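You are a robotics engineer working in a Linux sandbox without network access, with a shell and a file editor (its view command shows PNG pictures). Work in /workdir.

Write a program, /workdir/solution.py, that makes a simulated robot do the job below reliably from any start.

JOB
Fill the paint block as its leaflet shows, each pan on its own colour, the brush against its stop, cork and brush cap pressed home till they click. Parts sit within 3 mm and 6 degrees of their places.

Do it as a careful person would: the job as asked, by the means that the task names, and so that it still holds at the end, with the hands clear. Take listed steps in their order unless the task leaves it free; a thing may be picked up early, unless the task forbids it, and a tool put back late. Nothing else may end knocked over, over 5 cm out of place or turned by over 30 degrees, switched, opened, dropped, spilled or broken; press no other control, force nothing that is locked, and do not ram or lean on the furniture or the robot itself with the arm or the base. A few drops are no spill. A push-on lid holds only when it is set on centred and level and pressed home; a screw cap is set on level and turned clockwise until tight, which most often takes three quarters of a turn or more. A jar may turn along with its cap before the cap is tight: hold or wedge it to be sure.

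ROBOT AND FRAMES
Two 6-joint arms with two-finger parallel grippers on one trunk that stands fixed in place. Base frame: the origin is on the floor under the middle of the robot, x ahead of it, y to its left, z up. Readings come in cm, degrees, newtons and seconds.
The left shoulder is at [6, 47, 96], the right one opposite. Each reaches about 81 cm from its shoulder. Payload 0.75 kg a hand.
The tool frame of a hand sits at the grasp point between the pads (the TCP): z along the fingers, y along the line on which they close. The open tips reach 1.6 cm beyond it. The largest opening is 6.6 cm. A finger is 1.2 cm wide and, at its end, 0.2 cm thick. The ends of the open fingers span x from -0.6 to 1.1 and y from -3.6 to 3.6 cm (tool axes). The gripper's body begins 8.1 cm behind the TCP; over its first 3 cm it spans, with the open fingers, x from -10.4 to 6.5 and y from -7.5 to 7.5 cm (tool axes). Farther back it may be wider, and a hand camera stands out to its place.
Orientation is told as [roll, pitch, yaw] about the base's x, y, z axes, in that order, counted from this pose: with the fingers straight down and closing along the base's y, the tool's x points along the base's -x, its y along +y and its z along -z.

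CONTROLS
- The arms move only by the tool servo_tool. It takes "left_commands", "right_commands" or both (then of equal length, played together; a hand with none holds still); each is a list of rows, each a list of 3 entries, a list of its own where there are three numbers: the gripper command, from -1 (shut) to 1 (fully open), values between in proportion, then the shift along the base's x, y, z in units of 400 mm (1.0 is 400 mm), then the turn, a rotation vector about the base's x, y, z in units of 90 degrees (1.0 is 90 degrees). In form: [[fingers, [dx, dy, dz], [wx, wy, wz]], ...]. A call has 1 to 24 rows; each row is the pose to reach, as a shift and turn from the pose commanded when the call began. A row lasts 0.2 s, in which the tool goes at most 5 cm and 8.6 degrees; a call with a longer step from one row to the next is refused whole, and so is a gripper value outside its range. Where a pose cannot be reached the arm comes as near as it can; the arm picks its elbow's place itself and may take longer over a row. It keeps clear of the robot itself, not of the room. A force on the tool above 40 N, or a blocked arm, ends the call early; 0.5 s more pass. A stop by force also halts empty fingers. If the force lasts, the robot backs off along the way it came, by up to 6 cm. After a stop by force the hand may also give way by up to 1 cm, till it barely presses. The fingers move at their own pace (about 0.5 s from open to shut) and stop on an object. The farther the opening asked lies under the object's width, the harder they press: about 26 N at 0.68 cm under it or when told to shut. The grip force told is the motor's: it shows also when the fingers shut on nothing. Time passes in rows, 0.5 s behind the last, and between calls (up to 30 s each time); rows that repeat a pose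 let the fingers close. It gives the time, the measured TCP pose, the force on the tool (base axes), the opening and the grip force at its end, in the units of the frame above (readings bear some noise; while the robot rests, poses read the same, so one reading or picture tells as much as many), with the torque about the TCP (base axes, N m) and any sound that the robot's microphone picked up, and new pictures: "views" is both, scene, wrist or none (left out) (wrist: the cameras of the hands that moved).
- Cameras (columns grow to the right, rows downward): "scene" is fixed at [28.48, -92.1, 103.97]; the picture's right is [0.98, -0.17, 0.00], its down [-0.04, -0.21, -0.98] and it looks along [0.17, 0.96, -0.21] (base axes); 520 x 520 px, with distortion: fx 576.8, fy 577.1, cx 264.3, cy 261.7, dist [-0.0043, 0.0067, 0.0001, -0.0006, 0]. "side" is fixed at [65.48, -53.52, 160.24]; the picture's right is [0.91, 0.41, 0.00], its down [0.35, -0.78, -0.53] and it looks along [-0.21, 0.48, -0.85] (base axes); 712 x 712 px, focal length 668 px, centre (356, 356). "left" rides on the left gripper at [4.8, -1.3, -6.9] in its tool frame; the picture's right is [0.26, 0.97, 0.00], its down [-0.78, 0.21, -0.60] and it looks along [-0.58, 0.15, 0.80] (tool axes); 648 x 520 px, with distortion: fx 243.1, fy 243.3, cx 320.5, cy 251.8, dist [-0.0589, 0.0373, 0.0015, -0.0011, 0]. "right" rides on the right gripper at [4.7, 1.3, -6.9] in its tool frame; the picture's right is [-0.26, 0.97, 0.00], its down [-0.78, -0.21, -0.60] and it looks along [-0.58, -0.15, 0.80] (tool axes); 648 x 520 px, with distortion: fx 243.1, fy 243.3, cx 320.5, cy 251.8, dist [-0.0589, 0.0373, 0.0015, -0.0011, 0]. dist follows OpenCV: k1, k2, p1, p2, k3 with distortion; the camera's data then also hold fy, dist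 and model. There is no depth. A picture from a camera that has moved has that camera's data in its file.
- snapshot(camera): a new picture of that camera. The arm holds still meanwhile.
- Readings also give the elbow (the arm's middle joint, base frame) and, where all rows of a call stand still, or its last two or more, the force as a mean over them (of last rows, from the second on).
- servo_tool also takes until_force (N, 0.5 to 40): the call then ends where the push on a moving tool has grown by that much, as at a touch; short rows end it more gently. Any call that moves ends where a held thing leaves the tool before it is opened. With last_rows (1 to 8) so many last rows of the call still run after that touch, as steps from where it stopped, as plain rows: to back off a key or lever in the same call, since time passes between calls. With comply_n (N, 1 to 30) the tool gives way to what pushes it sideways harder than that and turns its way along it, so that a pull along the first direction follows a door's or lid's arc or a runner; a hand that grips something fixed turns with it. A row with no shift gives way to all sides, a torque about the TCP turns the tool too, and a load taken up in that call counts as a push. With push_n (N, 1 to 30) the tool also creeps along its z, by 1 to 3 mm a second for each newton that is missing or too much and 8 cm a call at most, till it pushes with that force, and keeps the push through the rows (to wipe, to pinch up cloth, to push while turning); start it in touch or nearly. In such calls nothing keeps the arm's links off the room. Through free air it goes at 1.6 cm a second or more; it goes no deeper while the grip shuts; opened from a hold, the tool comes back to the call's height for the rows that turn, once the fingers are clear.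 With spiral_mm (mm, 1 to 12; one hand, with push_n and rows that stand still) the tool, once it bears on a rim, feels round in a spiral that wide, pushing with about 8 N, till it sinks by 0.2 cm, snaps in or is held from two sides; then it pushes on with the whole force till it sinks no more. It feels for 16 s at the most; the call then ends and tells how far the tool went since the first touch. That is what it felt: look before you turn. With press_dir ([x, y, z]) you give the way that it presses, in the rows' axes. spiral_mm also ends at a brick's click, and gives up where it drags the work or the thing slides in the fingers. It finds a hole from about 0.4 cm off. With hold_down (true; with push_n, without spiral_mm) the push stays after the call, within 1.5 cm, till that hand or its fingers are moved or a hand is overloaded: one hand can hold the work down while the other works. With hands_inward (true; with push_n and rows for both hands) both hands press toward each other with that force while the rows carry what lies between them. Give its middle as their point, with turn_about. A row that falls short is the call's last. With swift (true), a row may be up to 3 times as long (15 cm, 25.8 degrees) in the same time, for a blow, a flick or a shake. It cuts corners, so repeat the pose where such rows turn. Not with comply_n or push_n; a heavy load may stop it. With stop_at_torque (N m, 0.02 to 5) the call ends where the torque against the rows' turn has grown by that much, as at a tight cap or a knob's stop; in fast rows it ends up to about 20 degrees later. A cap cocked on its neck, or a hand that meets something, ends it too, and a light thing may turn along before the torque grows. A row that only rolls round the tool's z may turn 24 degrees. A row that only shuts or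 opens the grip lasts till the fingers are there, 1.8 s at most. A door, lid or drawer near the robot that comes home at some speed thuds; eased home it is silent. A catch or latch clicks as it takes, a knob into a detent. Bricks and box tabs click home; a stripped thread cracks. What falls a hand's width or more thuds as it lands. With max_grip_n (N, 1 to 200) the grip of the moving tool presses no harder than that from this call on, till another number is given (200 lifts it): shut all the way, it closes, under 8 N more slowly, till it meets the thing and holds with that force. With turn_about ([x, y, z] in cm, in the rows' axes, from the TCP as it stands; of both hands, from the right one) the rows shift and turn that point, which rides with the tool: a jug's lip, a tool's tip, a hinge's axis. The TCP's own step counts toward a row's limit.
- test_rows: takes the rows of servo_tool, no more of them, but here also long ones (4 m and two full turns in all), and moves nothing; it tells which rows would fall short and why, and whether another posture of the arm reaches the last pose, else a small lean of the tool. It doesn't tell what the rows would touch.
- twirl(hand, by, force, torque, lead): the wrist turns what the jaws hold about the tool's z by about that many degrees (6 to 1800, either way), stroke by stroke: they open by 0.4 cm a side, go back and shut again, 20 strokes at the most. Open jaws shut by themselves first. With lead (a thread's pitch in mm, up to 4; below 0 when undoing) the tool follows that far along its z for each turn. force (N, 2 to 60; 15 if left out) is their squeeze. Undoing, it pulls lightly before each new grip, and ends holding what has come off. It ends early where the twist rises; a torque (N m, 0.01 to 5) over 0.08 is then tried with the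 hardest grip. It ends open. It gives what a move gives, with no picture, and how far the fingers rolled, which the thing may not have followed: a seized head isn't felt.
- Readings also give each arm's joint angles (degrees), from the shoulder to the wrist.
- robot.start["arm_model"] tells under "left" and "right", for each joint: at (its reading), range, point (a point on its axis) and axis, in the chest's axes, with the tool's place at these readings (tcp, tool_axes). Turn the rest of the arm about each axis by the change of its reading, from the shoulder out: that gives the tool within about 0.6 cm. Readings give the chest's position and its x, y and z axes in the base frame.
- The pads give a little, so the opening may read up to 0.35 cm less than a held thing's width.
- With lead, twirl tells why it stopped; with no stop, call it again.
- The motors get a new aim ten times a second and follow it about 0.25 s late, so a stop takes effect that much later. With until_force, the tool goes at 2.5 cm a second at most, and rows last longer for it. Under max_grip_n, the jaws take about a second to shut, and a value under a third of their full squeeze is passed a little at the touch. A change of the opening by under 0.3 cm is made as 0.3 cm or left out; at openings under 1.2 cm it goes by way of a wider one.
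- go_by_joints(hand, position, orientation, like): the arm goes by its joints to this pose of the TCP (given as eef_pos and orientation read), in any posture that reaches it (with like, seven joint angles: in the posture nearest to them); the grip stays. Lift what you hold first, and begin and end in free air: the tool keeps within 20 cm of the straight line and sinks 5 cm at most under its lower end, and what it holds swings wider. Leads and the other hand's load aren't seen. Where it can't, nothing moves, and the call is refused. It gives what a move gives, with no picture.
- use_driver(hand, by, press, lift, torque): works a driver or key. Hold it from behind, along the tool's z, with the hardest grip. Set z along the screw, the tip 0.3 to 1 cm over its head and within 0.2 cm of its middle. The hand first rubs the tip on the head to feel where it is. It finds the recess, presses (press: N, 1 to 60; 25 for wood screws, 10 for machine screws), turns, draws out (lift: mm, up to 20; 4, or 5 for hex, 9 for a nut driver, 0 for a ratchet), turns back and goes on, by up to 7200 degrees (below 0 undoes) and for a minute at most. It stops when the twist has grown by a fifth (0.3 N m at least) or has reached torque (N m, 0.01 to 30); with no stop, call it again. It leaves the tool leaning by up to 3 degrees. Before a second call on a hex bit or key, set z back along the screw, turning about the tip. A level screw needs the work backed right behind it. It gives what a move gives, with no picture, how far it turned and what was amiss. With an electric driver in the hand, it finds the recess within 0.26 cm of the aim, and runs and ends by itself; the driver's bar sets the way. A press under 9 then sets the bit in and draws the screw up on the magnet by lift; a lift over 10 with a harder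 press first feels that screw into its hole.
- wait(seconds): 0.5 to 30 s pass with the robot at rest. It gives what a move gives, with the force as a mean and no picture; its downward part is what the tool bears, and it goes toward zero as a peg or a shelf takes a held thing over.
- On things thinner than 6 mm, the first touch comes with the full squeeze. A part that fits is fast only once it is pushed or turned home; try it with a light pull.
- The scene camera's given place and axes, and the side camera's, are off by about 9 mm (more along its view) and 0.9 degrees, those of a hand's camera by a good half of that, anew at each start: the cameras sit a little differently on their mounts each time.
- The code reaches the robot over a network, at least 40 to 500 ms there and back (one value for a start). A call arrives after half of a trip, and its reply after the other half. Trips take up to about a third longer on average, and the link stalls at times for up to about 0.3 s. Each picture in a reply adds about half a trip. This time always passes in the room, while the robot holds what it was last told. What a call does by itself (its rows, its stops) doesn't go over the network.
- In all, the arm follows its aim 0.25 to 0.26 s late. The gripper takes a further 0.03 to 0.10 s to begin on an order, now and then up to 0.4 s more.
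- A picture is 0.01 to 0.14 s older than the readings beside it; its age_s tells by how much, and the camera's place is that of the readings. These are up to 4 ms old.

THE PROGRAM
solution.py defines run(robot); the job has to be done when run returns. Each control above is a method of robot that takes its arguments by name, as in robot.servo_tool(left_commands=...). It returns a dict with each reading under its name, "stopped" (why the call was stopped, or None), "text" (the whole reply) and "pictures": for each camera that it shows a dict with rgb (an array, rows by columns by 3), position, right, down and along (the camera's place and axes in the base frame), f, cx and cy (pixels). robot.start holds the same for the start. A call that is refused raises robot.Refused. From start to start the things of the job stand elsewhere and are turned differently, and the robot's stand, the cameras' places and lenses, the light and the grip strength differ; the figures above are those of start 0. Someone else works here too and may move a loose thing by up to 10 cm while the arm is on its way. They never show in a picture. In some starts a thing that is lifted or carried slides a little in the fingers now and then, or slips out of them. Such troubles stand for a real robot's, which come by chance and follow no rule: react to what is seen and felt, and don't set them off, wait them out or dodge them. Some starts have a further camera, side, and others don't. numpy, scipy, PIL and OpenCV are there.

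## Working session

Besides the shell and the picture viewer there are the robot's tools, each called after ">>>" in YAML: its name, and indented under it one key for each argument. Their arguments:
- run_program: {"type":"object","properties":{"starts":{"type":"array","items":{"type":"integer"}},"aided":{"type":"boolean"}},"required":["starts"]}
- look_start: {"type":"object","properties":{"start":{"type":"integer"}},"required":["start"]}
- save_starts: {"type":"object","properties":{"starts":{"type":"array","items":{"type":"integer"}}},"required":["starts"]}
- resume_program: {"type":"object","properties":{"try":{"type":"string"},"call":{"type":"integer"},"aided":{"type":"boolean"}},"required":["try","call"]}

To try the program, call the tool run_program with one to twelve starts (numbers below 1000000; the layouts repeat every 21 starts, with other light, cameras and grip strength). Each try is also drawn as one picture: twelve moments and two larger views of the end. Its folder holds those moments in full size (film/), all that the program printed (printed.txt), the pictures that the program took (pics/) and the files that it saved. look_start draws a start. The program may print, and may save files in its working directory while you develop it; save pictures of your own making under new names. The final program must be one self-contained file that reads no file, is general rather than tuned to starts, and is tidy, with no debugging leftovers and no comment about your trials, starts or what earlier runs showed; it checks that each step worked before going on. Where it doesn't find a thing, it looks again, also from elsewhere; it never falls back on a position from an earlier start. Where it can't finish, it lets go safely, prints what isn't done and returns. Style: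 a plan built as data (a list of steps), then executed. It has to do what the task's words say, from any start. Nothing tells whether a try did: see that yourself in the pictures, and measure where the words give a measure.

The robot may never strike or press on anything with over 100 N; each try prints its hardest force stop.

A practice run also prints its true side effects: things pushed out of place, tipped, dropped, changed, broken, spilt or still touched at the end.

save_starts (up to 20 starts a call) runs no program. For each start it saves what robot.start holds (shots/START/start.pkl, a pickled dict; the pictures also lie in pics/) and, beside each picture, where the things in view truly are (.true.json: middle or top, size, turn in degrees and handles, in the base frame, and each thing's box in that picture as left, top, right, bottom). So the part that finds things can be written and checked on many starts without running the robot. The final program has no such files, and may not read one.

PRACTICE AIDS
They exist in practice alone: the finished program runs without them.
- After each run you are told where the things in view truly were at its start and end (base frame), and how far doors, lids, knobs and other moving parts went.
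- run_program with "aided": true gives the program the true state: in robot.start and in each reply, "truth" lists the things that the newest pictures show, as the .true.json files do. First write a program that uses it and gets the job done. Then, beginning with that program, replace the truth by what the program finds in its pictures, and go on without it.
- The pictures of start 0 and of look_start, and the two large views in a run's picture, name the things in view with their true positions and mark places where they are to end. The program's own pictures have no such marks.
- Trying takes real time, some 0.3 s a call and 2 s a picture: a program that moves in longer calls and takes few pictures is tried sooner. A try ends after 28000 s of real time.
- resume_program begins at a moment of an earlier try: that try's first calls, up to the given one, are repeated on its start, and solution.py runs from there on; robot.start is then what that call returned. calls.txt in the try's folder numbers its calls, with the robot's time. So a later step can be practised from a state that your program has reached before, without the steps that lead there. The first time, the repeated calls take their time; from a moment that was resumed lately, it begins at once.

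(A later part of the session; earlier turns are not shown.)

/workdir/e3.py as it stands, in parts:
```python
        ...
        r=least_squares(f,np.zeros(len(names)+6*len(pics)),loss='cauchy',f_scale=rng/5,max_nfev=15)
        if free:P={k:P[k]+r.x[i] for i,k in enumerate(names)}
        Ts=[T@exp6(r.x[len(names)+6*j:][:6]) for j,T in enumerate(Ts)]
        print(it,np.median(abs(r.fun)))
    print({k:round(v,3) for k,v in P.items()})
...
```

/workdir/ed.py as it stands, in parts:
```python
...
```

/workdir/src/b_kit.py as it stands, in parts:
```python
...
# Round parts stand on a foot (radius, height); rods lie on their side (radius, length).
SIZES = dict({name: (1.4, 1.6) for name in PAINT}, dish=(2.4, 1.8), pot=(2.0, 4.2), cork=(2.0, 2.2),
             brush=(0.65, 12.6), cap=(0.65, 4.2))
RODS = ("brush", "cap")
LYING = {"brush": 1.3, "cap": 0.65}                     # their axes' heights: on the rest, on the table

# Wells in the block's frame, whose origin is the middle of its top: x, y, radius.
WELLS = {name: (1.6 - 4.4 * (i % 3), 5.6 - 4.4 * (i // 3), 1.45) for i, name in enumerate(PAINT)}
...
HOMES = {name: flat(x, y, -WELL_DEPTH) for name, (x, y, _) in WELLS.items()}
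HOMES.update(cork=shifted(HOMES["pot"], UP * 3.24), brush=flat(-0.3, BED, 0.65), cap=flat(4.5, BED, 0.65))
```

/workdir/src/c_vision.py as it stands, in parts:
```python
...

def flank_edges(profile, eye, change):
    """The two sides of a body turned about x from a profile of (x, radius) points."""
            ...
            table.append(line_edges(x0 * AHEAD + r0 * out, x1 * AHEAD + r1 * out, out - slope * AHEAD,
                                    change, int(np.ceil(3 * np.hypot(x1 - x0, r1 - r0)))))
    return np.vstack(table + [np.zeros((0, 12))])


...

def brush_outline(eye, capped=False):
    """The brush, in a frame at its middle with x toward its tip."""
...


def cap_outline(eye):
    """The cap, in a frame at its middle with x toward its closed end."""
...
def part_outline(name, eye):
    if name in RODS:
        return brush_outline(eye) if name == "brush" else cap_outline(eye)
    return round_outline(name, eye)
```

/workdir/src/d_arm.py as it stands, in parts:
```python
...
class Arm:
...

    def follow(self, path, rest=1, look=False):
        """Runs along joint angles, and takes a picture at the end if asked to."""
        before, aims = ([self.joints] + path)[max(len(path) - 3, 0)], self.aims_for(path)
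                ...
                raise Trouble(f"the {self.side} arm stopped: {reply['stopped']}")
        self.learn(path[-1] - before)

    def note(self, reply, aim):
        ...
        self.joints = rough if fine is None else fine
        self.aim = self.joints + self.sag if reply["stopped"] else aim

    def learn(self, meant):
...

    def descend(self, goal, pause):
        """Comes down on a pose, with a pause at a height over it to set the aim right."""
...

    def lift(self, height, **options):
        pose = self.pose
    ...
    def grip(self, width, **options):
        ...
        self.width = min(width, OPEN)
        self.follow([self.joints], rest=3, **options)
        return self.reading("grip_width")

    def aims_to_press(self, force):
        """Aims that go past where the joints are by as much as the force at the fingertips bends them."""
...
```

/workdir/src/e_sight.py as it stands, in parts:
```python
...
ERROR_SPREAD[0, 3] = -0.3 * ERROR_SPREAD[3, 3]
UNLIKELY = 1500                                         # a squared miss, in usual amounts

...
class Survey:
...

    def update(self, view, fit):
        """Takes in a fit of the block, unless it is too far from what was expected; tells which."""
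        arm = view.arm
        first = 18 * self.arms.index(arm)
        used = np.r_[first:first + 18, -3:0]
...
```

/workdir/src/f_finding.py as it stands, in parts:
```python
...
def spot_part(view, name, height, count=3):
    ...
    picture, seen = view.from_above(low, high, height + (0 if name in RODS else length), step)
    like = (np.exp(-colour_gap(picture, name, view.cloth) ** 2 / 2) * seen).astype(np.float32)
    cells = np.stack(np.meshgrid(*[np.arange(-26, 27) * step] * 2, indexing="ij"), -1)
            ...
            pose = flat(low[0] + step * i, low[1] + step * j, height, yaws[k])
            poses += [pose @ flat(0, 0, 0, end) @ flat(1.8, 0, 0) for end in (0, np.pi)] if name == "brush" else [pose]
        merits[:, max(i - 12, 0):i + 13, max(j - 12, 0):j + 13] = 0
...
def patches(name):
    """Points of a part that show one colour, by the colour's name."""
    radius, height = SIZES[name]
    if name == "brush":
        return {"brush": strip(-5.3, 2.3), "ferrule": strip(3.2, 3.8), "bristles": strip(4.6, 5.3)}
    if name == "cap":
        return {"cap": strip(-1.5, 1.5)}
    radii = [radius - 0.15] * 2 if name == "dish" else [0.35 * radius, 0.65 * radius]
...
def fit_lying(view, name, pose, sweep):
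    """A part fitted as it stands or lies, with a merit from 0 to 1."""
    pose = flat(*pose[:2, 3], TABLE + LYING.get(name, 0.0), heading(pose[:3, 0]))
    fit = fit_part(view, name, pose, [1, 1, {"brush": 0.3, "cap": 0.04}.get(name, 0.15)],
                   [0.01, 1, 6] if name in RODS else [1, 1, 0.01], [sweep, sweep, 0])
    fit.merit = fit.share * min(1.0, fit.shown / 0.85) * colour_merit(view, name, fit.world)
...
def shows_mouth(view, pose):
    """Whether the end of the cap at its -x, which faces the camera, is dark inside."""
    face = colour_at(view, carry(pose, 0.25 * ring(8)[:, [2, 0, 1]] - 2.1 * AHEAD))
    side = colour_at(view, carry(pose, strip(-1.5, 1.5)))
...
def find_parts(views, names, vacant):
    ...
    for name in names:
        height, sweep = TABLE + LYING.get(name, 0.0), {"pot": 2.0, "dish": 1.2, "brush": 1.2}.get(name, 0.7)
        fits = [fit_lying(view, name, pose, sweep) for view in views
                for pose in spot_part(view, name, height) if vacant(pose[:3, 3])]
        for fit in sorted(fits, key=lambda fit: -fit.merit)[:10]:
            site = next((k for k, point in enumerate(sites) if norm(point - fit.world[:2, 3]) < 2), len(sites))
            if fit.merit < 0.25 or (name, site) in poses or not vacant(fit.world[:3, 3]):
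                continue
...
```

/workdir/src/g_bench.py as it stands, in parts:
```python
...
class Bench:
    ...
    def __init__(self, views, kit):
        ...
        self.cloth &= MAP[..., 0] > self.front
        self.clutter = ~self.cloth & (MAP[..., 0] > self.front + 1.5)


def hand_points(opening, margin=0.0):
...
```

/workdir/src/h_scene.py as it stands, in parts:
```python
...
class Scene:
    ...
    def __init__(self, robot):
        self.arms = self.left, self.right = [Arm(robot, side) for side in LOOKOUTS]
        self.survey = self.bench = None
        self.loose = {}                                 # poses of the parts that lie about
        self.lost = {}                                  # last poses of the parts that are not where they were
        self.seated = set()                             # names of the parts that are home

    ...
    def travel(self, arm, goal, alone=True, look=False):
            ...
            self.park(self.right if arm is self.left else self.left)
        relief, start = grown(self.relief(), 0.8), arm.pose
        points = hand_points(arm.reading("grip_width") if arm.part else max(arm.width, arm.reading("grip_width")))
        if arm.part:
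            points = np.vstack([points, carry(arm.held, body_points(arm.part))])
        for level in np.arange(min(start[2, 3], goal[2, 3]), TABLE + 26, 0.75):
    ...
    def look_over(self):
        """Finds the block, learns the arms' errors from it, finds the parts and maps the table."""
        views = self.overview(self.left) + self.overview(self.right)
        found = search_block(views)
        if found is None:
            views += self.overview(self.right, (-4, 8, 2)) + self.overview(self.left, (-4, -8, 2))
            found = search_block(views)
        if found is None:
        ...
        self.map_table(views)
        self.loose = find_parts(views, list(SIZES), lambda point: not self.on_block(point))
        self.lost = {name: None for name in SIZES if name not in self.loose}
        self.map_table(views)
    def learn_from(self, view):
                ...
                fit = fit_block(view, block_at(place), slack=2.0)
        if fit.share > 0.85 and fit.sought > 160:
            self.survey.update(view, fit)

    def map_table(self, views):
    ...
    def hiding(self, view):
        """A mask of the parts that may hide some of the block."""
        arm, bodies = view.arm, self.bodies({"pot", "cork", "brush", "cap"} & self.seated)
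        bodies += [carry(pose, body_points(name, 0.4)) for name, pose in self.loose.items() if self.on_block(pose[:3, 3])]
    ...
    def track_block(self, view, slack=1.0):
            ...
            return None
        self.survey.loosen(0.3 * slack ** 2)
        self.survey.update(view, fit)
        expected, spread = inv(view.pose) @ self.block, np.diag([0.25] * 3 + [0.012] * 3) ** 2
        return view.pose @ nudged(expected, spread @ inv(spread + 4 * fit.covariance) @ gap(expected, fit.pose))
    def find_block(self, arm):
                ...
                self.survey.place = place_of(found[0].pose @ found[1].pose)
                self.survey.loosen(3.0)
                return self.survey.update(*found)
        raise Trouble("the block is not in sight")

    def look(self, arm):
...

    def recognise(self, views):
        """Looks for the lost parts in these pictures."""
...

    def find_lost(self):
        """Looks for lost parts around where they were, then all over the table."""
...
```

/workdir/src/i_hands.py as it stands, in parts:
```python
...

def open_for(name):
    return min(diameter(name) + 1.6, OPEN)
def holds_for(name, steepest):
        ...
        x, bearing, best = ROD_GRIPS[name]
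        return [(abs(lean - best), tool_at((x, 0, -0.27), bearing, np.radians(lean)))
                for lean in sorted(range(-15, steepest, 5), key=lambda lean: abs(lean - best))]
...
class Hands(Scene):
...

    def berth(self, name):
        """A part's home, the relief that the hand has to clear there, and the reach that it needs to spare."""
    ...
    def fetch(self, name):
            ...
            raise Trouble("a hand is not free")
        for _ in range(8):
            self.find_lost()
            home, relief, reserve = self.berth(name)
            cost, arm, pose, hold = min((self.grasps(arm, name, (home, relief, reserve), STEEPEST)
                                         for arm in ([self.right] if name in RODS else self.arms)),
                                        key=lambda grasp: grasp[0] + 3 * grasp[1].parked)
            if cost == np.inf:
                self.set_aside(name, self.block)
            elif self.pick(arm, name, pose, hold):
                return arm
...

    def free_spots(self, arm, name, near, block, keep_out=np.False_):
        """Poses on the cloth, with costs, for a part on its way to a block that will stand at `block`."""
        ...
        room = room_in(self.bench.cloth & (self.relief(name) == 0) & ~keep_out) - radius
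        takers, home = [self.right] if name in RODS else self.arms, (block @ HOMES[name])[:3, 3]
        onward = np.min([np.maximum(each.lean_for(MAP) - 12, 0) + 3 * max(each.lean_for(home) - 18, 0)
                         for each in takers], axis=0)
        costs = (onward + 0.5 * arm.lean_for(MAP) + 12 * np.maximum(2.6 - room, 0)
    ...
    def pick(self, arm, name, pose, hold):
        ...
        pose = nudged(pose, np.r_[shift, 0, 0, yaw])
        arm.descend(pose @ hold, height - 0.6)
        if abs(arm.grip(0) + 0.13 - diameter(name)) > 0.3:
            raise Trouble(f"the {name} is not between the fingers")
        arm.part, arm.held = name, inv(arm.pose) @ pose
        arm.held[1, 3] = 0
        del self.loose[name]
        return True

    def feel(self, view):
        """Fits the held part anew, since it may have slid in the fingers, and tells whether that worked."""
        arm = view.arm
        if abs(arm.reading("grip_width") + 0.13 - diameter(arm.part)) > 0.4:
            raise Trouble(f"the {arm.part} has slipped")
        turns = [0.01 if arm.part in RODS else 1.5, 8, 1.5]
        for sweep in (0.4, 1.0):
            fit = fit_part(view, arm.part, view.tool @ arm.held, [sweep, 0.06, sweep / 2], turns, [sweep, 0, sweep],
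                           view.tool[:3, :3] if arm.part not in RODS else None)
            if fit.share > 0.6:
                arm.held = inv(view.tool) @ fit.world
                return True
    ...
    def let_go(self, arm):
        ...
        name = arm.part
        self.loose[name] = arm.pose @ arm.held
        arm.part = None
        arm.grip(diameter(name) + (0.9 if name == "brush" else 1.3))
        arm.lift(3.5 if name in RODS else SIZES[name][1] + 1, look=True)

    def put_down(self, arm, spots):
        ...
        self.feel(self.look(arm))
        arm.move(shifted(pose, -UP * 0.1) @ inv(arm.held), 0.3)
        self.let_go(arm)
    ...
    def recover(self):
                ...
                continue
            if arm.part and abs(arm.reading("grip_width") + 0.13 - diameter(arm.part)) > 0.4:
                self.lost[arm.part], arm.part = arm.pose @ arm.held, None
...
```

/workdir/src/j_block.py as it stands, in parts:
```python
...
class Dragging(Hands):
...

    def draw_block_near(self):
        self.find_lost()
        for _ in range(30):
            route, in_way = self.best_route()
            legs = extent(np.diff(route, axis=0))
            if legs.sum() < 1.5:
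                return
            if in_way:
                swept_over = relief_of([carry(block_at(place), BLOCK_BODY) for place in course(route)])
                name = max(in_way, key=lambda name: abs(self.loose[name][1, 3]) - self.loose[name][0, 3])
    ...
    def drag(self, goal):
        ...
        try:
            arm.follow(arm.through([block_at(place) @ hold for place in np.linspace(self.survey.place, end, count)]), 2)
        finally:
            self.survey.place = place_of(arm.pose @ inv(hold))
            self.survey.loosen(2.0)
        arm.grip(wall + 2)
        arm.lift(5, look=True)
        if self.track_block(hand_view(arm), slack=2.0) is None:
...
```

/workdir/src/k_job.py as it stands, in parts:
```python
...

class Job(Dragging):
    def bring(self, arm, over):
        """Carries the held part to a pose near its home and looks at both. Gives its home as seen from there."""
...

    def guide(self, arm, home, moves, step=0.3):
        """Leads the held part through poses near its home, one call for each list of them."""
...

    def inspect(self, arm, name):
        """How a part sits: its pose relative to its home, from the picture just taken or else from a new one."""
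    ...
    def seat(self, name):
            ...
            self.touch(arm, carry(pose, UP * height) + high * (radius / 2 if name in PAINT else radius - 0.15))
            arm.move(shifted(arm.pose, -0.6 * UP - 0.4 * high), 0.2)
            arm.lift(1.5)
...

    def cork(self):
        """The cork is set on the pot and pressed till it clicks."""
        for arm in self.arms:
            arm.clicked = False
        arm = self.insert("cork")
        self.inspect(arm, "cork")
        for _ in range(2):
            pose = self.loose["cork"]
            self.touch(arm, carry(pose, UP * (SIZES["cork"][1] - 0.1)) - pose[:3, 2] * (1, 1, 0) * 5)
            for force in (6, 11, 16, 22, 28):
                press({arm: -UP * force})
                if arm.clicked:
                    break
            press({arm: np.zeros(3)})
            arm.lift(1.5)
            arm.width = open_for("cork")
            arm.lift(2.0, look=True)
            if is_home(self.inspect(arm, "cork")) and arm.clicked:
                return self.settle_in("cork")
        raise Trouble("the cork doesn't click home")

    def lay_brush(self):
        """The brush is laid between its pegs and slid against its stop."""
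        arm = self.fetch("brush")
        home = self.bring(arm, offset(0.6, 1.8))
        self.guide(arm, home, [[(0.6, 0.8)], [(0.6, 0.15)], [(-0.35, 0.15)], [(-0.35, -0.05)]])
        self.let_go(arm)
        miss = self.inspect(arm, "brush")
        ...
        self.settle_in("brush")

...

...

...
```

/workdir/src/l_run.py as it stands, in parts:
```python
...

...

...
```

```bash
cd /workdir && cp -r src src_v1 && python - <<'E'
from ed import *
# ---- kit
sub('b_kit.py','''SIZES = dict({name: (1.4, 1.6) for name in PAINT}, dish=(2.4, 1.8), pot=(2.0, 4.2), cork=(2.0, 2.2),
             brush=(0.65, 12.6), cap=(0.65, 4.2))
RODS = ("brush", "cap")
LYING = {"brush": 1.3, "cap": 0.65}                     # their axes' heights: on the rest, on the table
''','''CAPPED = "capped brush"
SIZES = {**{name: (1.4, 1.6) for name in PAINT}, "dish": (2.4, 1.8), "pot": (2.0, 4.2), "cork": (2.0, 2.2),
         "brush": (0.65, 12.6), "cap": (0.65, 4.2), CAPPED: (0.65, 13.8)}
PARTS = [name for name in SIZES if name != CAPPED]
BRUSHES, RODS = ("brush", CAPPED), ("brush", CAPPED, "cap")

# The height of a rod's axis over the table, and its doubt: the brush may lie on its rest or beside it.
LYING = {"brush": (1.1, 0.4), CAPPED: (0.65, 0.04), "cap": (0.65, 0.04)}
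''',
'''HOMES.update(cork=shifted(HOMES["pot"], UP * 3.24), brush=flat(-0.3, BED, 0.65), cap=flat(4.5, BED, 0.65))''',
'''HOMES.update({"cork": shifted(HOMES["pot"], UP * 3.24), "cap": flat(4.5, BED, 0.65),
              **{name: flat(-0.3, BED, 0.65) for name in BRUSHES}})''')
# ---- vision
sub('c_vision.py','def flank_edges(profile, eye, change):','def flank_edges(profile, eye, change, density=3):',
'int(np.ceil(3 * np.hypot','int(np.ceil(density * np.hypot')
between('c_vision.py','def brush_outline(','def cap_outline(','''def bristle_outline(eye, density=10):
    return flank_edges([(4.25, 0.37), (4.9, 0.38), (5.5, 0.29), (6.15, 0.1)], eye, (0, 0.7, 1), density)


def brush_outline(eye, capped):
    """The brush, in a frame at its middle with x toward its tip."""
    table = [flank_edges([(-5.65, 0.64), (2.8, 0.64)], eye, ANY), dome_edges(-5.65, 0.64, eye, ANY, -1)]
    if capped:
        table += [flank_edges([(2.9, 0.65), (6.6, 0.65)], eye, ANY), hoop_edges(2.7, 0.65, eye, (1, 0.6, 0), 10)]
    else:
        table += [bristle_outline(eye, 3), hoop_edges(2.8, 0.5 if eye[0] > 2.8 else 0.65, eye, (0.5, 0.5, 1), 8),
                  hoop_edges(4.2, 0.39 if eye[0] > 4.2 else 0.48, eye, (-0.3, -1, -1), 8)]
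    return np.vstack(table)


''')
sub('c_vision.py','''    if name in RODS:
        return brush_outline(eye) if name == "brush" else cap_outline(eye)
    return round_outline(name, eye)''','''    if name in BRUSHES:
        return brush_outline(eye, name == CAPPED)
    return cap_outline(eye) if name == "cap" else round_outline(name, eye)''')
# ---- arm
sub('d_arm.py','''    def follow(self, path, rest=1, look=False):
        """Runs along joint angles, and takes a picture at the end if asked to."""''','''    def follow(self, path, rest=1, look=False, free=True):
        """Runs along joint angles, through `free` air or not, and takes a picture at the end if asked to."""''',
'''        self.learn(path[-1] - before)
''','''        if free:
            self.learn(path[-1] - before)
''',
'''        self.aim = self.joints + self.sag if reply["stopped"] else aim
''','''        if reply["stopped"] or "out of reach" in reply["text"]:
            aim = self.aim_to_press(-np.array(self.reading("contact_force")) * (not reply["stopped"]), self.joints)
        self.aim = aim
''',
'''        self.follow([self.joints], rest=3, **options)''','''        self.follow([self.joints], rest=3, free=False, **options)''')
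between('d_arm.py','    def descend(','    def lift(','''    def reach(self, goal, step, tolerance, tries):
        """Moves to a pose, and tries again while the fingertips end too far beside it."""
        for _ in range(tries):
            self.move(goal, step)
            if norm((carry(self.pose, TIP) - carry(goal, TIP))[:2]) < tolerance:
                return

    def descend(self, goal, pause):
        """Comes down on a pose, with a pause at a height over it to set the aim right."""
        self.reach(shifted(goal, UP * pause), 0.6, 0.3, 2)
        self.move(goal, 0.35)

''')
between('d_arm.py','    def aims_to_press(',None,'''    def aim_to_press(self, force, joints):
        """The aim that lies past these joint angles by as much as a force at the fingertips bends the arm."""
        tool, jacobian = self.chain.motion(joints)
        return joints + self.sag + np.r_[force, np.cross(tool[:3, :3] @ TIP, force)] @ jacobian / STIFFNESS


def press(forces, anchors=()):
    """Lets each arm press with about its force (N, base axes), from its anchor (joint angles) or from where it is."""
    goals = {arm: arm.aim_to_press(force, dict(anchors).get(arm, arm.joints)) for arm, force in forces.items()}
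    commands = {}
    for arm, goal in goals.items():
        commands.update(arm.commands([arm.aim + (goal - arm.aim) * min(1, k / 6) for k in range(1, 9)]))
    reply = next(iter(forces)).robot.servo_tool(**commands, views="none")
    for arm, goal in goals.items():
        arm.note(reply, goal)
''')
sub('e_sight.py','UNLIKELY = 1500 ','UNLIKELY = 150  ')
# ---- finding
sub('f_finding.py','''    like = (np.exp(-colour_gap(picture, name, view.cloth) ** 2 / 2) * seen).astype(np.float32)''',
'''    like = (np.exp(-colour_gap(picture, next(iter(patches(name))), view.cloth) ** 2 / 2) * seen).astype(np.float32)''',
'''for end in (0, np.pi)] if name == "brush" else [pose]''','''for end in (0, np.pi)] if name in BRUSHES else [pose]''',
'''    if name == "cap":
        return {"cap": strip(-1.5, 1.5)}''','''    if name == CAPPED:
        return {"brush": strip(-5.3, 2.3), "cap": strip(3.2, 6.4)}
    if name == "cap":
        return {"cap": strip(-1.5, 1.5)}''',
'''    pose = flat(*pose[:2, 3], TABLE + LYING.get(name, 0.0), heading(pose[:3, 0]))
    fit = fit_part(view, name, pose, [1, 1, {"brush": 0.3, "cap": 0.04}.get(name, 0.15)],
                   [0.01, 1, 6] if name in RODS else [1, 1, 0.01], [sweep, sweep, 0])''',
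'''    height, doubt = LYING.get(name, (0.0, 0.15))
    pose = flat(*pose[:2, 3], TABLE + height, heading(pose[:3, 0]))
    fit = fit_part(view, name, pose, [1, 1, doubt], [0.01, 1, 6] if name in RODS else [1, 1, 0.01], [sweep, sweep, 0])''',
'''    if name in RODS:
        fit = fit_part(view, name, pose, [0.6, 0.4, 0.3], [0.01, 3, 4], [1.2, 0.8, 0])
    else:
        fit = fit_part(view, name, pose, [0.3] * 3, [10, 10, 0.01], [0.8] * 3,
                       outline=lambda eye: round_outline(name, eye, sunk=True))
    fit.merit''','''    if name in RODS:
        fits = [fit_part(view, name, pose, [0.6, 0.4, 0.3], [0.01, 3, 4], [1.2 * k, 0.8 * k, 0]) for k in (0.25, 1)]
    else:
        fits = [fit_part(view, name, pose, [0.3] * 3, [10, 10, 0.01], [0.8 * k] * 3,
                         outline=lambda eye: round_outline(name, eye, sunk=True)) for k in (0.25, 1)]
    fit = max(fits, key=lambda fit: fit.share)
    fit.merit''',
'''        height, sweep = TABLE + LYING.get(name, 0.0), {"pot": 2.0, "dish": 1.2, "brush": 1.2}.get(name, 0.7)
        fits = [fit_lying(view, name, pose, sweep) for view in views
                for pose in spot_part(view, name, height) if vacant(pose[:3, 3])]''',
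'''        height, sweep = TABLE + LYING.get(name, [0.0])[0], {"pot": 2.0, "dish": 1.2, "brush": 1.2}.get(name, 0.7)
        fits = [fit_lying(view, name, pose, sweep) for view in views
                for pose in spot_part(view, name, height) if vacant(name, pose[:3, 3])]''',
'''or not vacant(fit.world[:3, 3]):''','''or not vacant(name, fit.world[:3, 3]):''')
# ---- scene
sub('h_scene.py','''        self.survey = self.bench = None
''','''        self.survey = self.bench = None
        self.station = None                             # the place that the block has been drawn to
        self.mouth_known = False                        # whether the cap's pose has its ends the right way round
''',
'''        """Finds the block, learns the arms' errors from it, finds the parts and maps the table."""
        views =''','''        """Finds the block, learns the arms' errors from it, finds the parts and maps the table."""
        if self.loose or self.lost or self.seated:
            return
        for arm in self.arms:
            arm.errors = np.zeros_like(arm.errors)
        views =''',
'''        self.loose = find_parts(views, list(SIZES), lambda point: not self.on_block(point))
        self.lost = {name: None for name in SIZES if name not in self.loose}''','''        self.loose = find_parts(views, PARTS, lambda name, point: not self.on_block(point))
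        self.lost = {name: None for name in PARTS if name not in self.loose}''',
'''        if fit.share > 0.85 and fit.sought > 160:
            self.survey.update(view, fit)
''','''        if fit.share > 0.85 and fit.sought > 160 and not self.survey.update(view, fit):
            raise Trouble("the block has moved")
''',
'''self.bodies({"pot", "cork", "brush", "cap"} & self.seated)''','''self.bodies({"pot", "cork", *RODS} & self.seated)''',
'''        self.survey.loosen(0.3 * slack ** 2)
        self.survey.update(view, fit)
''','''        if not (self.survey.update(view, fit, 0.3 * slack ** 2) or self.survey.update(view, fit, 3.0)):
            return None
''',
'''                self.survey.loosen(3.0)
                return self.survey.update(*found)
''','''                self.survey.loosen(3.0)
                if self.survey.update(*found):
                    return
''')
sub('e_sight.py','''    def update(self, view, fit):
        """Takes in a fit of the block, unless it is too far from what was expected; tells which."""
        arm = view.arm
''','''    def update(self, view, fit, shift=0.0):
        """Takes in a fit of the block, unless it is too far from what was expected; tells which."""
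        self.loosen(shift)
        arm = view.arm
''')
between('h_scene.py','    def recognise(','    def find_lost(','''    def unseat(self, name):
        self.seated.remove(name)
        self.loose[name] = self.home(name)

    def vacant(self, name, point):
        """Whether a lost part may lie on the table at this point."""
        foreign = self.lost[name] is not None and self.bench.foreign[cells(point)]
        return not (foreign or self.on_block(point) or any(norm(point[:2] - pose[:2, 3]) < 2 for pose in self.loose.values()))

    def find_on_block(self, views, name):
        """The pose of a lost part that has come to lie on the block, or None."""
        def free(pose):
            return self.on_block(pose[:3, 3], 1.0) and all(norm(gap(pose, self.home(other))[:3]) > 1.2 for other in self.seated)

        last = [] if self.lost[name] is None else [self.lost[name]]
        heights = TABLE + np.array([2.25] if name in RODS else [1.1, 2.2])
        fits = [fit_seated(view, name, pose) for view in views
                for pose in last + [pose for height in heights for pose in spot_part(view, name, height)] if free(pose)]
        best = max((fit for fit in fits if free(fit.world) and fit.shown > 0.8), key=lambda fit: fit.merit, default=None)
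        return best.world if best and best.merit > 0.45 and best.share > 0.7 else None

    def recognise(self, views):
        """Looks for the lost parts in these pictures."""
        for view in views:
            read_colours(view)
        found = find_parts(views, list(self.lost), self.vacant)
        for name in list(self.lost):
            pose = found[name] if name in found else self.find_on_block(views, name)
            if pose is not None:
                self.loose[name] = pose
                self.mouth_known &= name != "cap"
                del self.lost[name]

''')
sub('g_bench.py','''        self.clutter = ~self.cloth & (MAP[..., 0] > self.front + 1.5)
''','''        self.clutter = ~self.cloth & (MAP[..., 0] > self.front + 1.5)
        self.foreign = self.clutter & (seen > 0)
''')
E
grep -n '"brush"' src/[g-l]_*.py
```

```text
src/h_scene.py:41:        if "brush" in without and "brush" in self.loose:
src/h_scene.py:42:            clutter = clutter & (grown(relief_of(self.bodies(["brush"])), 4.0) == 0)
src/h_scene.py:153:        self.bench = Bench(views, [carry(self.block, BLOCK_BODY)] + self.bodies(set(SIZES) - {"brush"}))
src/i_hands.py:4:ROD_GRIPS = {"brush": (-0.6, np.pi, 15), "cap": (1.45, 0.0, 0)}     # where along it, bearing, best lean in degrees
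src/i_hands.py:53:        relief = self.relief(name, *{"brush": ["block"], "cap": ["block", "brush"], "cork": ["pot"]}.get(name, []))
src/i_hands.py:94:                yield costs.min(), flat(*point, arm.bearing(point) + (np.pi if name == "brush" else 0))
src/i_hands.py:166:        arm.grip(diameter(name) + (0.9 if name == "brush" else 1.3))
src/j_block.py:48:            (self.right, HOMES["brush"][:3, 3], 12), (self.right, (3, BED, 0), 0), (self.left, STEADY, 28)))
src/j_block.py:56:        fixed = (self.relief("block", *(set(SIZES) - {"brush"})) > 0).astype(np.uint8)
src/j_block.py:66:        for name in set(self.loose) - {"brush"}:
src/k_job.py:126:        arm = self.fetch("brush")
src/k_job.py:130:        miss = self.inspect(arm, "brush")
src/k_job.py:134:        self.settle_in("brush")
```

```bash
cd /workdir && python - <<'E'
from ed import *
sub('g_bench.py','''        self.foreign = self.clutter & (seen > 0)
''','')
between('h_scene.py','    def vacant(','    def find_on_block(','''    def vacant(self, name, point):
        """Whether a lost part may lie on the table at this point, where nothing else is known to be."""
        last, others = self.lost[name], [pose[:2, 3] for pose in self.loose.values()]
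        foreign = last is not None and norm(point[:2] - last[:2, 3]) > 13 and self.bench.clutter[cells(point)]
        return not (foreign or self.on_block(point) or any(norm(point[:2] - other) < 2 for other in others))

''')
sub('h_scene.py','''        if "brush" in without and "brush" in self.loose:
            clutter = clutter & (grown(relief_of(self.bodies(["brush"])), 4.0) == 0)''','''        if "brush" in without and "brush" in self.loose:
            clutter = clutter & (grown(relief_of(self.bodies(["brush"])), 4.0) == 0)''',
'self.bodies(set(SIZES) - {"brush"}))','self.bodies(set(PARTS) - {"brush"}))',
'''        relief, start = grown(self.relief(), 0.8), arm.pose
''','''        relief, start = grown(self.relief(), 0.8), arm.pose
        if norm(gap(start, goal)[:2]) > 5:
            relief = np.maximum(relief, CLUTTER)
''')
# ---- hands
sub('i_hands.py','''ROD_GRIPS = {"brush": (-0.6, np.pi, 15), "cap": (1.45, 0.0, 0)}     # where along it, bearing, best lean in degrees''',
'''# Where along a rod it is held, the hand's bearing, and its best lean in degrees.
ROD_GRIPS = {"brush": (-0.6, np.pi, 15), CAPPED: (-0.6, np.pi, 15), "cap": (1.45, 0.0, 0)}''',
'tool_at((x, 0, -0.27), bearing','tool_at((x, 0, -0.38), bearing',
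'''        relief = self.relief(name, *{"brush": ["block"], "cap": ["block", "brush"], "cork": ["pot"]}.get(name, []))
        return self.home(name), relief, 0.0 if name in RODS else TIPPING_ROOM''','''        if name in RODS:
            return self.home(name), self.relief("block", *RODS), 0.0
        return self.home(name), self.relief(name, *["pot"] * (name == "cork")), TIPPING_ROOM''',
'''            self.find_lost()
            home, relief, reserve = self.berth(name)
            cost, arm, pose, hold = min((self.grasps(arm, name, (home, relief, reserve), STEEPEST)
                                         for arm in ([self.right] if name in RODS else self.arms)),
                                        key=lambda grasp: grasp[0] + 3 * grasp[1].parked)
''','''            self.find_lost()
            if name == "cap" and not self.mouth_known:
                self.find_mouth()
                continue
            berth = self.berth(name)
            cost, arm, pose, hold = min((self.grasps(arm, name, berth, STEEPEST) for arm in self.takers(name)),
                                        key=lambda grasp: grasp[0] + 3 * grasp[1].parked)
''','for _ in range(8):','for _ in range(10):',
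'''    def berth(self, name):''','''    def takers(self, name):
        return [self.right] if name in RODS else self.arms

    def berth(self, name):''',
'''        takers, home = [self.right] if name in RODS else self.arms, (block @ HOMES[name])[:3, 3]
''','''        home = (block @ HOMES[name])[:3, 3]
''','for each in takers], axis=0)','for each in self.takers(name)], axis=0)',
'(np.pi if name == "brush" else 0))','(np.pi if name in BRUSHES else 0))',
'''    def free_spots(''','''    def find_mouth(self):
        """Looks at an end of the cap from the front; the mouth is the dark one."""
        arm, pose = self.right, self.loose["cap"]
        ways = [(end, side, lean) for end in (0, 180) for side in (-30, -15, 0, 15, 30) for lean in (25, 35)]
        tools = np.array([tool_at(pose[:3, 3], heading(pose[:3, 0]) + np.radians(end + side), np.radians(lean))
                          @ frame(origin=(1.0, 0, -4.5)) for end, side, lean in ways])
        best = cheapest(arm, tools, abs(np.array(ways) - (0, 0, 35)) @ (0, 1, 1), self.relief() + 1, OPEN)[1]
        if best is None:
            return self.set_aside("cap", self.block)
        arm.width = OPEN
        self.travel(arm, tools[best], look=True)
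        view = self.look(arm)
        self.sight(view, "cap")
        now = self.loose.get("cap")
        if now is not None and norm(gap(pose, now)[:3]) < 1.5 and abs(now[:3, 0] @ pose[:3, 0]) > 0.95:
            if (view.pose[:3, 3] - now[:3, 3]) @ now[:3, 0] > 0:
                now = now @ flat(0, 0, 0, np.pi)
            self.loose["cap"] = now if shows_mouth(view, now) else now @ flat(0, 0, 0, np.pi)
            self.mouth_known = True

    def free_spots(''',
'''        arm.descend(pose @ hold, height - 0.6)
        if abs(arm.grip(0) + 0.13 - diameter(name)) > 0.3:
            raise Trouble(f"the {name} is not between the fingers")
        arm.part, arm.held = name, inv(arm.pose) @ pose
        arm.held[1, 3] = 0
        del self.loose[name]
        return True
''','''        arm.descend(pose @ hold, height - 0.6)
        self.clasp(arm, name, pose)
        return True

    def clasp(self, arm, name, pose):
        """Shuts the fingers on a part that lies between them."""
        arm.grip(0)
        if not spans(arm, name):
            raise Trouble(f"the {name} is not between the fingers")
        arm.part, arm.held = name, inv(arm.pose) @ pose
        arm.held[1, 3] = 0
        del self.loose[name]

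    def release(self, arm, play):
        """Opens the fingers by so much."""
        name, arm.part = arm.part, None
        self.loose[name] = arm.pose @ arm.held
        arm.grip(diameter(name) + play)
''',
'''        if abs(arm.reading("grip_width") + 0.13 - diameter(arm.part)) > 0.4:
            raise Trouble(f"the {arm.part} has slipped")''','''        if not spans(arm, arm.part):
            raise Trouble(f"the {arm.part} has slipped")''',
'''        self.loose[name] = arm.pose @ arm.held
        arm.part = None
        arm.grip(diameter(name) + (0.9 if name == "brush" else 1.3))
''','''        if name in RODS:
            press({arm: np.zeros(3)})
        self.release(arm, 0.9 if name in BRUSHES else 1.3)
''',
'''arm.move(shifted(pose, -UP * 0.1) @ inv(arm.held), 0.3)''','''arm.move(shifted(pose, -UP * 0.1) @ inv(arm.held), 0.3, free=False)''',
'''if arm.part and abs(arm.reading("grip_width") + 0.13 - diameter(arm.part)) > 0.4:''','''if arm.part and not spans(arm, arm.part):''',
'''def open_for(name):''','''def spans(arm, name):
    """Whether the shut fingers stand as far apart as they do on this part."""
    return abs(arm.reading("grip_width") + 0.13 - diameter(name)) < 0.35


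def open_for(name):''')
# ---- block
sub('j_block.py','''    def draw_block_near(self):
        self.find_lost()
''','''    def draw_block_near(self):
        if self.station is not None and (extent(self.survey.place - self.station) < 4 or len(self.seated) > 6):
            return
        self.find_lost()
''','''            if legs.sum() < 1.5:
                return
''','''            if legs.sum() < 1.5:
                self.station = self.survey.place
                return
''','np.linspace(self.survey.place, end, count)]), 2)','np.linspace(self.survey.place, end, count)]),\n                       rest=2, free=False)',
'''        arm.grip(wall + 2)
''','''        press({arm: np.zeros(3)})
        arm.grip(wall + 2)
''')
# ---- job
between('k_job.py','    def guide(','    def inspect(','''    def guide(self, arm, home, moves, free=False):
        """Leads the held part through poses near its home, one call for each list of them."""
        for move in moves:
            tools = [home @ offset(*point) @ inv(arm.held) for point in move]
            arm.follow(arm.line(tools[0], 0.3) if len(tools) == 1 else arm.through(tools), free=free)

    def insert(self, name):
        """Fetches a round part and lets go of it in its place."""
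        arm = self.fetch(name)
        moves = way_in(name)
        home = self.bring(arm, offset(0, moves[0][0][1] + 0.9, moves[0][0][2]))
        self.guide(arm, home, moves[:1], free=True)
        self.guide(arm, home, moves[1:])
        self.let_go(arm)
        return arm

''')
sub('k_job.py','''        radius, height = SIZES[name]
        arm = self.insert(name)
''','''        if name in self.seated:
            return
        radius, height = SIZES[name]
        arm = self.insert(name)
''','-0.6 * UP - 0.4 * high), 0.2)','-0.6 * UP - 0.4 * high), 0.2, free=False)',
'''        self.loose[name] = self.home(name)
        view = self.look(arm)
        if view.block is None:
            self.find_block(arm)
            self.loose[name] = self.home(name)
            self.view_from(arm, middle(name, self.home(name)), 7)
            view = self.look(arm)
''','''        self.loose[name] = self.home(name)
        view = self.look(arm)
        if view.block is None:
            self.find_block(arm)
            self.loose[name] = self.home(name)
            self.view_from(arm, middle(name, self.home(name)), 7)
            view = self.look(arm)
''')
between('k_job.py','    def cork(self):','    def withdraw(','''    def cork(self):
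        """The cork is set on the pot and pressed till it clicks."""
        if "cork" in self.seated:
            return
        if self.corked:
            arm = self.nearest_arm(self.home("cork")[:3, 3])
        else:
            for each in self.arms:
                each.clicked = False
            arm = self.insert("cork")
            self.inspect(arm, "cork")
        for _ in range(2):
            pose = self.loose.get("cork", self.home("cork"))
            self.touch(arm, carry(pose, UP * (SIZES["cork"][1] - 0.1)) - pose[:3, 2] * (1, 1, 0) * 5)
            for force in (6, 11, 16, 22, 28):
                press({arm: -UP * force})
                self.corked |= arm.clicked
                if self.corked:
                    break
            press({arm: np.zeros(3)})
            arm.lift(1.5)
            arm.width = open_for("cork")
            arm.lift(2.0, look=True)
            if is_home(self.inspect(arm, "cork")) and self.corked:
                return self.settle_in("cork")
        raise Trouble("the cork doesn't click home")

    def lay(self, name):
        """The brush is laid between its pegs and slid against its stop."""
        if name not in self.loose and name not in self.lost:
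            return
        arm = self.fetch(name)
        home = self.bring(arm, offset(0.6, 1.8))
        arm.reach(home @ offset(0.6, 0.85) @ inv(arm.held), 0.3, 0.2, 3)
        self.guide(arm, home, [[(0.6, 0.15)], [(-0.35, 0.15)], [(-0.35, -0.05)]])
        self.let_go(arm)
        if not lies_home(self.inspect(arm, name)):
            raise Trouble(f"the {name} doesn't lie against its stop")
        self.settle_in(name)

    def face_bristles(self, arm, home):
        """Brings the cap's mouth in front of the brush's tip, by sight. Gives the tip's place from the cap's home."""
        brush = home @ inv(HOMES["cap"]) @ HOMES["brush"]
        tip, height = carry(inv(home) @ brush, BRUSH_TIP), 1.2
        for _ in range(6):
            arm.move(home @ offset(tip[0] + 2.7, height, 0, tip[1]) @ inv(arm.held), 0.4, look=True)
            view, height = hand_view(arm), 0.12
            fit = fit_part(view, "brush", brush, [0.3, 0.4, 0.05], [0.01, 0.3, 2], [0.6, 0.7, 0], outline=bristle_outline)
            if not self.feel(view) or fit.share < 0.6:
                break
            tip = carry(inv(home) @ fit.world, BRUSH_TIP)
            miss = carry(inv(home) @ arm.pose @ arm.held, CAP_MOUTH) - tip
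            if abs(miss[1]) < 0.17 and -0.1 < miss[2] < 0.28:
                return tip
        raise Trouble("the cap doesn't come in front of the bristles")

    def thread(self, arm, home, tip):
        """Takes the bristles into the cap, lifts it over the pegs, lets it roll in between them and holds it anew."""
        x, y = tip[0] + 1.55, tip[1]
        self.guide(arm, home, [[(x, 0.05, 0, y)], [(x - 0.05, 0.7, 0, y / 2)], [(1.8, 0.7)]], free=True)
        self.guide(arm, home, [[(1.7, 0.1)]])
        self.release(arm, 1.0)
        pose = home @ offset((inv(home) @ self.loose["cap"])[0, 3], 0)
        self.clasp(arm, "cap", pose)
        arm.follow([arm.joints], look=True, free=False)
        self.feel(hand_view(arm))
        miss = inv(home) @ arm.pose @ arm.held
        if miss[0, 3] > 2.3 or carry(miss, CAP_MOUTH)[2] > 0.45:
            raise Trouble("the cap doesn't go between its pegs")

    def push_on(self, arm, home):
        """Presses the cap on till it clicks, while the left hand holds the block."""
        self.touch(self.left, carry(self.block, STEADY), alone=False, lean=30)
        inward, across = -self.block[:3, 0], self.block[:3, 1]
        anchors = {self.left: self.left.joints, arm: arm.line(shifted(arm.pose, 0.8 * inward), 1.0)[-1]}
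        for force in range(0, 22, 3):
            press({arm: force * (inward + 0.2 * across) - 4 * UP, self.left: -15 * UP - force * inward}, anchors)
            miss = (inv(home) @ arm.pose @ arm.held)[:3, 3]
            if arm.clicked or miss[0] < -0.8 or norm(miss[1:]) > 0.9:
                break
        press({arm: -2 * UP, self.left: -10 * UP})
        if not arm.clicked:
            raise Trouble("the cap doesn't click home")

    def cap_brush(self):
        if "brush" not in self.seated:
            return
        arm = self.fetch("cap")
        home = self.bring(arm, offset(0, 3))
        arm.clicked = self.mouth_known = False
        self.unseat("brush")
        tip = self.face_bristles(arm, home)
        try:
            self.thread(arm, home, tip)
            self.push_on(arm, home)
        except Trouble:
            self.guide(arm, home, [[(2.0, 0.1)], [(2.0, 0.7)], [(4.4, 0.7)]])
            raise
        self.let_go(arm)
        del self.loose["cap"], self.loose["brush"]
        self.loose[CAPPED] = self.home(CAPPED)
        press({self.left: np.zeros(3)})
        self.left.lift(4)
        self.look_at(arm, CAPPED)
        if lies_home(self.inspect(arm, CAPPED)):
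            self.settle_in(CAPPED)

    def look_at(self, arm, name):
        """Takes a close picture of a part's home."""
        arm.width = open_for(name)
        if name in RODS:
            hold = holds_for(name, STEEPEST)[0][1]
            self.travel(arm, shifted(self.home(name) @ hold, UP * 5), look=True)
        else:
            self.view_from(arm, middle(name, self.home(name)), 5)

    def check(self):
        """A last look at all the parts; one that is not home after all is left to be done again."""
        self.right.width = OPEN
        self.view_from(self.right, self.block[:3, 3], 10)
        view = self.look(self.right)
        for name in sorted(self.seated - {"pot", CAPPED}):
            home = (self.block if view.block is None else view.block) @ HOMES[name]
            fit = fit_seated(view, name, home)
            if fit.merit < 0.3 or not is_home(inv(home) @ fit.world):
                arm = self.nearest_arm(home[:3, 3])
                self.look_at(arm, name)
                self.unseat(name)
                if not is_home(self.inspect(arm, name)):
                    raise Trouble(f"the {name} has come out of its place")
                self.settle_in(name)

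''')
sub('k_job.py','''class Job(Dragging):
''','''def lies_home(miss):
    ends = carry(miss, [BRUSH_TIP, -BRUSH_TIP]) - [BRUSH_TIP, -BRUSH_TIP]
    return -0.6 < miss[0, 3] < 0.2 and norm(miss[1:3, 3]) < 0.3 and abs(ends[:, 1:]).max() < 0.5


class Job(Dragging):
    """The steps. One whose result already holds does nothing."""

    corked = False

''')
sub('b_kit.py','''# Wells in the block's frame''','''BRUSH_TIP, CAP_MOUTH = 6.3 * AHEAD, -2.1 * AHEAD

# Wells in the block's frame''')
sub('f_finding.py','- 2.1 * AHEAD))','+ CAP_MOUTH))')
between('l_run.py','''        ("lay the brush''','ATTEMPTS = 4','''        ("lay the brush against its stop", Job.lay, "brush"),
        ("cap the brush", Job.cap_brush),
        ("see that the capped brush lies against its stop", Job.lay, CAPPED),
        ("check the filled block", Job.check)]
''')
between('l_run.py','def run(robot):',None,'''def run(robot):
    """Works through the plan; after a trouble it makes safe and takes the plan from the top again."""
    job, troubles, step = Job(robot), [0] * len(PLAN), 0
    while step < len(PLAN):
        title, action, *arguments = PLAN[step]
        if attempt(robot, title, action, job, *arguments):
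            step += 1
            continue
        attempt(robot, "make safe", job.recover)
        troubles[step] += 1
        if troubles[step] == ATTEMPTS:
            break
        step = 0
    attempt(robot, "withdraw", job.withdraw)
    print("not done: " + "; ".join(entry[0] for entry in PLAN[step:]) if PLAN[step:] else "the paint block is filled")
''')
E
python build.py && python -c "import solution" && python t11.py 0 3
```

```text
Traceback (most recent call last):
  File "/workdir/t11.py", line 20, in <module>
    if f in T:t=T[f];j.loose[n]=flat(*t['centre'][:2],74+LYING.get(n,0),np.radians(t.get('yaw',0)-(90 if n=='brush' else 0)))
                                                      ~~^~~~~~~~~~~~~~~
TypeError: unsupported operand type(s) for +: 'int' and 'tuple'
```

```bash
cd /workdir && ls && wc -l src/*.py
```

```text
base.py
build.py
dev.py
dev_log.py
e1.py
e10.py
e11.py
e2.py
e3.py
e4.py
e5.py
e6.py
e7.py
e8.py
e9.py
ed.py
g1.py
g2.py
g3.py
g4.py
g5.py
g6.py
g7.py
g8.py
kv.py
lib.py
m1.py
m2.py
m3.py
maps.py
mont.py
my
pics
rp.py
runs
shots
solution.py
src
src_v0
src_v1
start0
sv.py
t1.py
t10.py
t11.py
t2.py
t3.py
t4.py
t5.py
t5b.py
t6.py
t7.py
t8.py
t9.py
v1.py
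v2.py
v3.py
v4.py
v5.py
v6.py
v7.py
x1.py
x2.py
x3.py
x4.py
x5.py
x6.py
x7.py
xcommon.py
   95 src/a_geometry.py
   44 src/b_kit.py
  305 src/c_vision.py
  242 src/d_arm.py
   87 src/e_sight.py
  231 src/f_finding.py
   96 src/g_bench.py
  260 src/h_scene.py
  236 src/i_hands.py
  141 src/j_block.py
  250 src/k_job.py
   40 src/l_run.py
 2027 total
```

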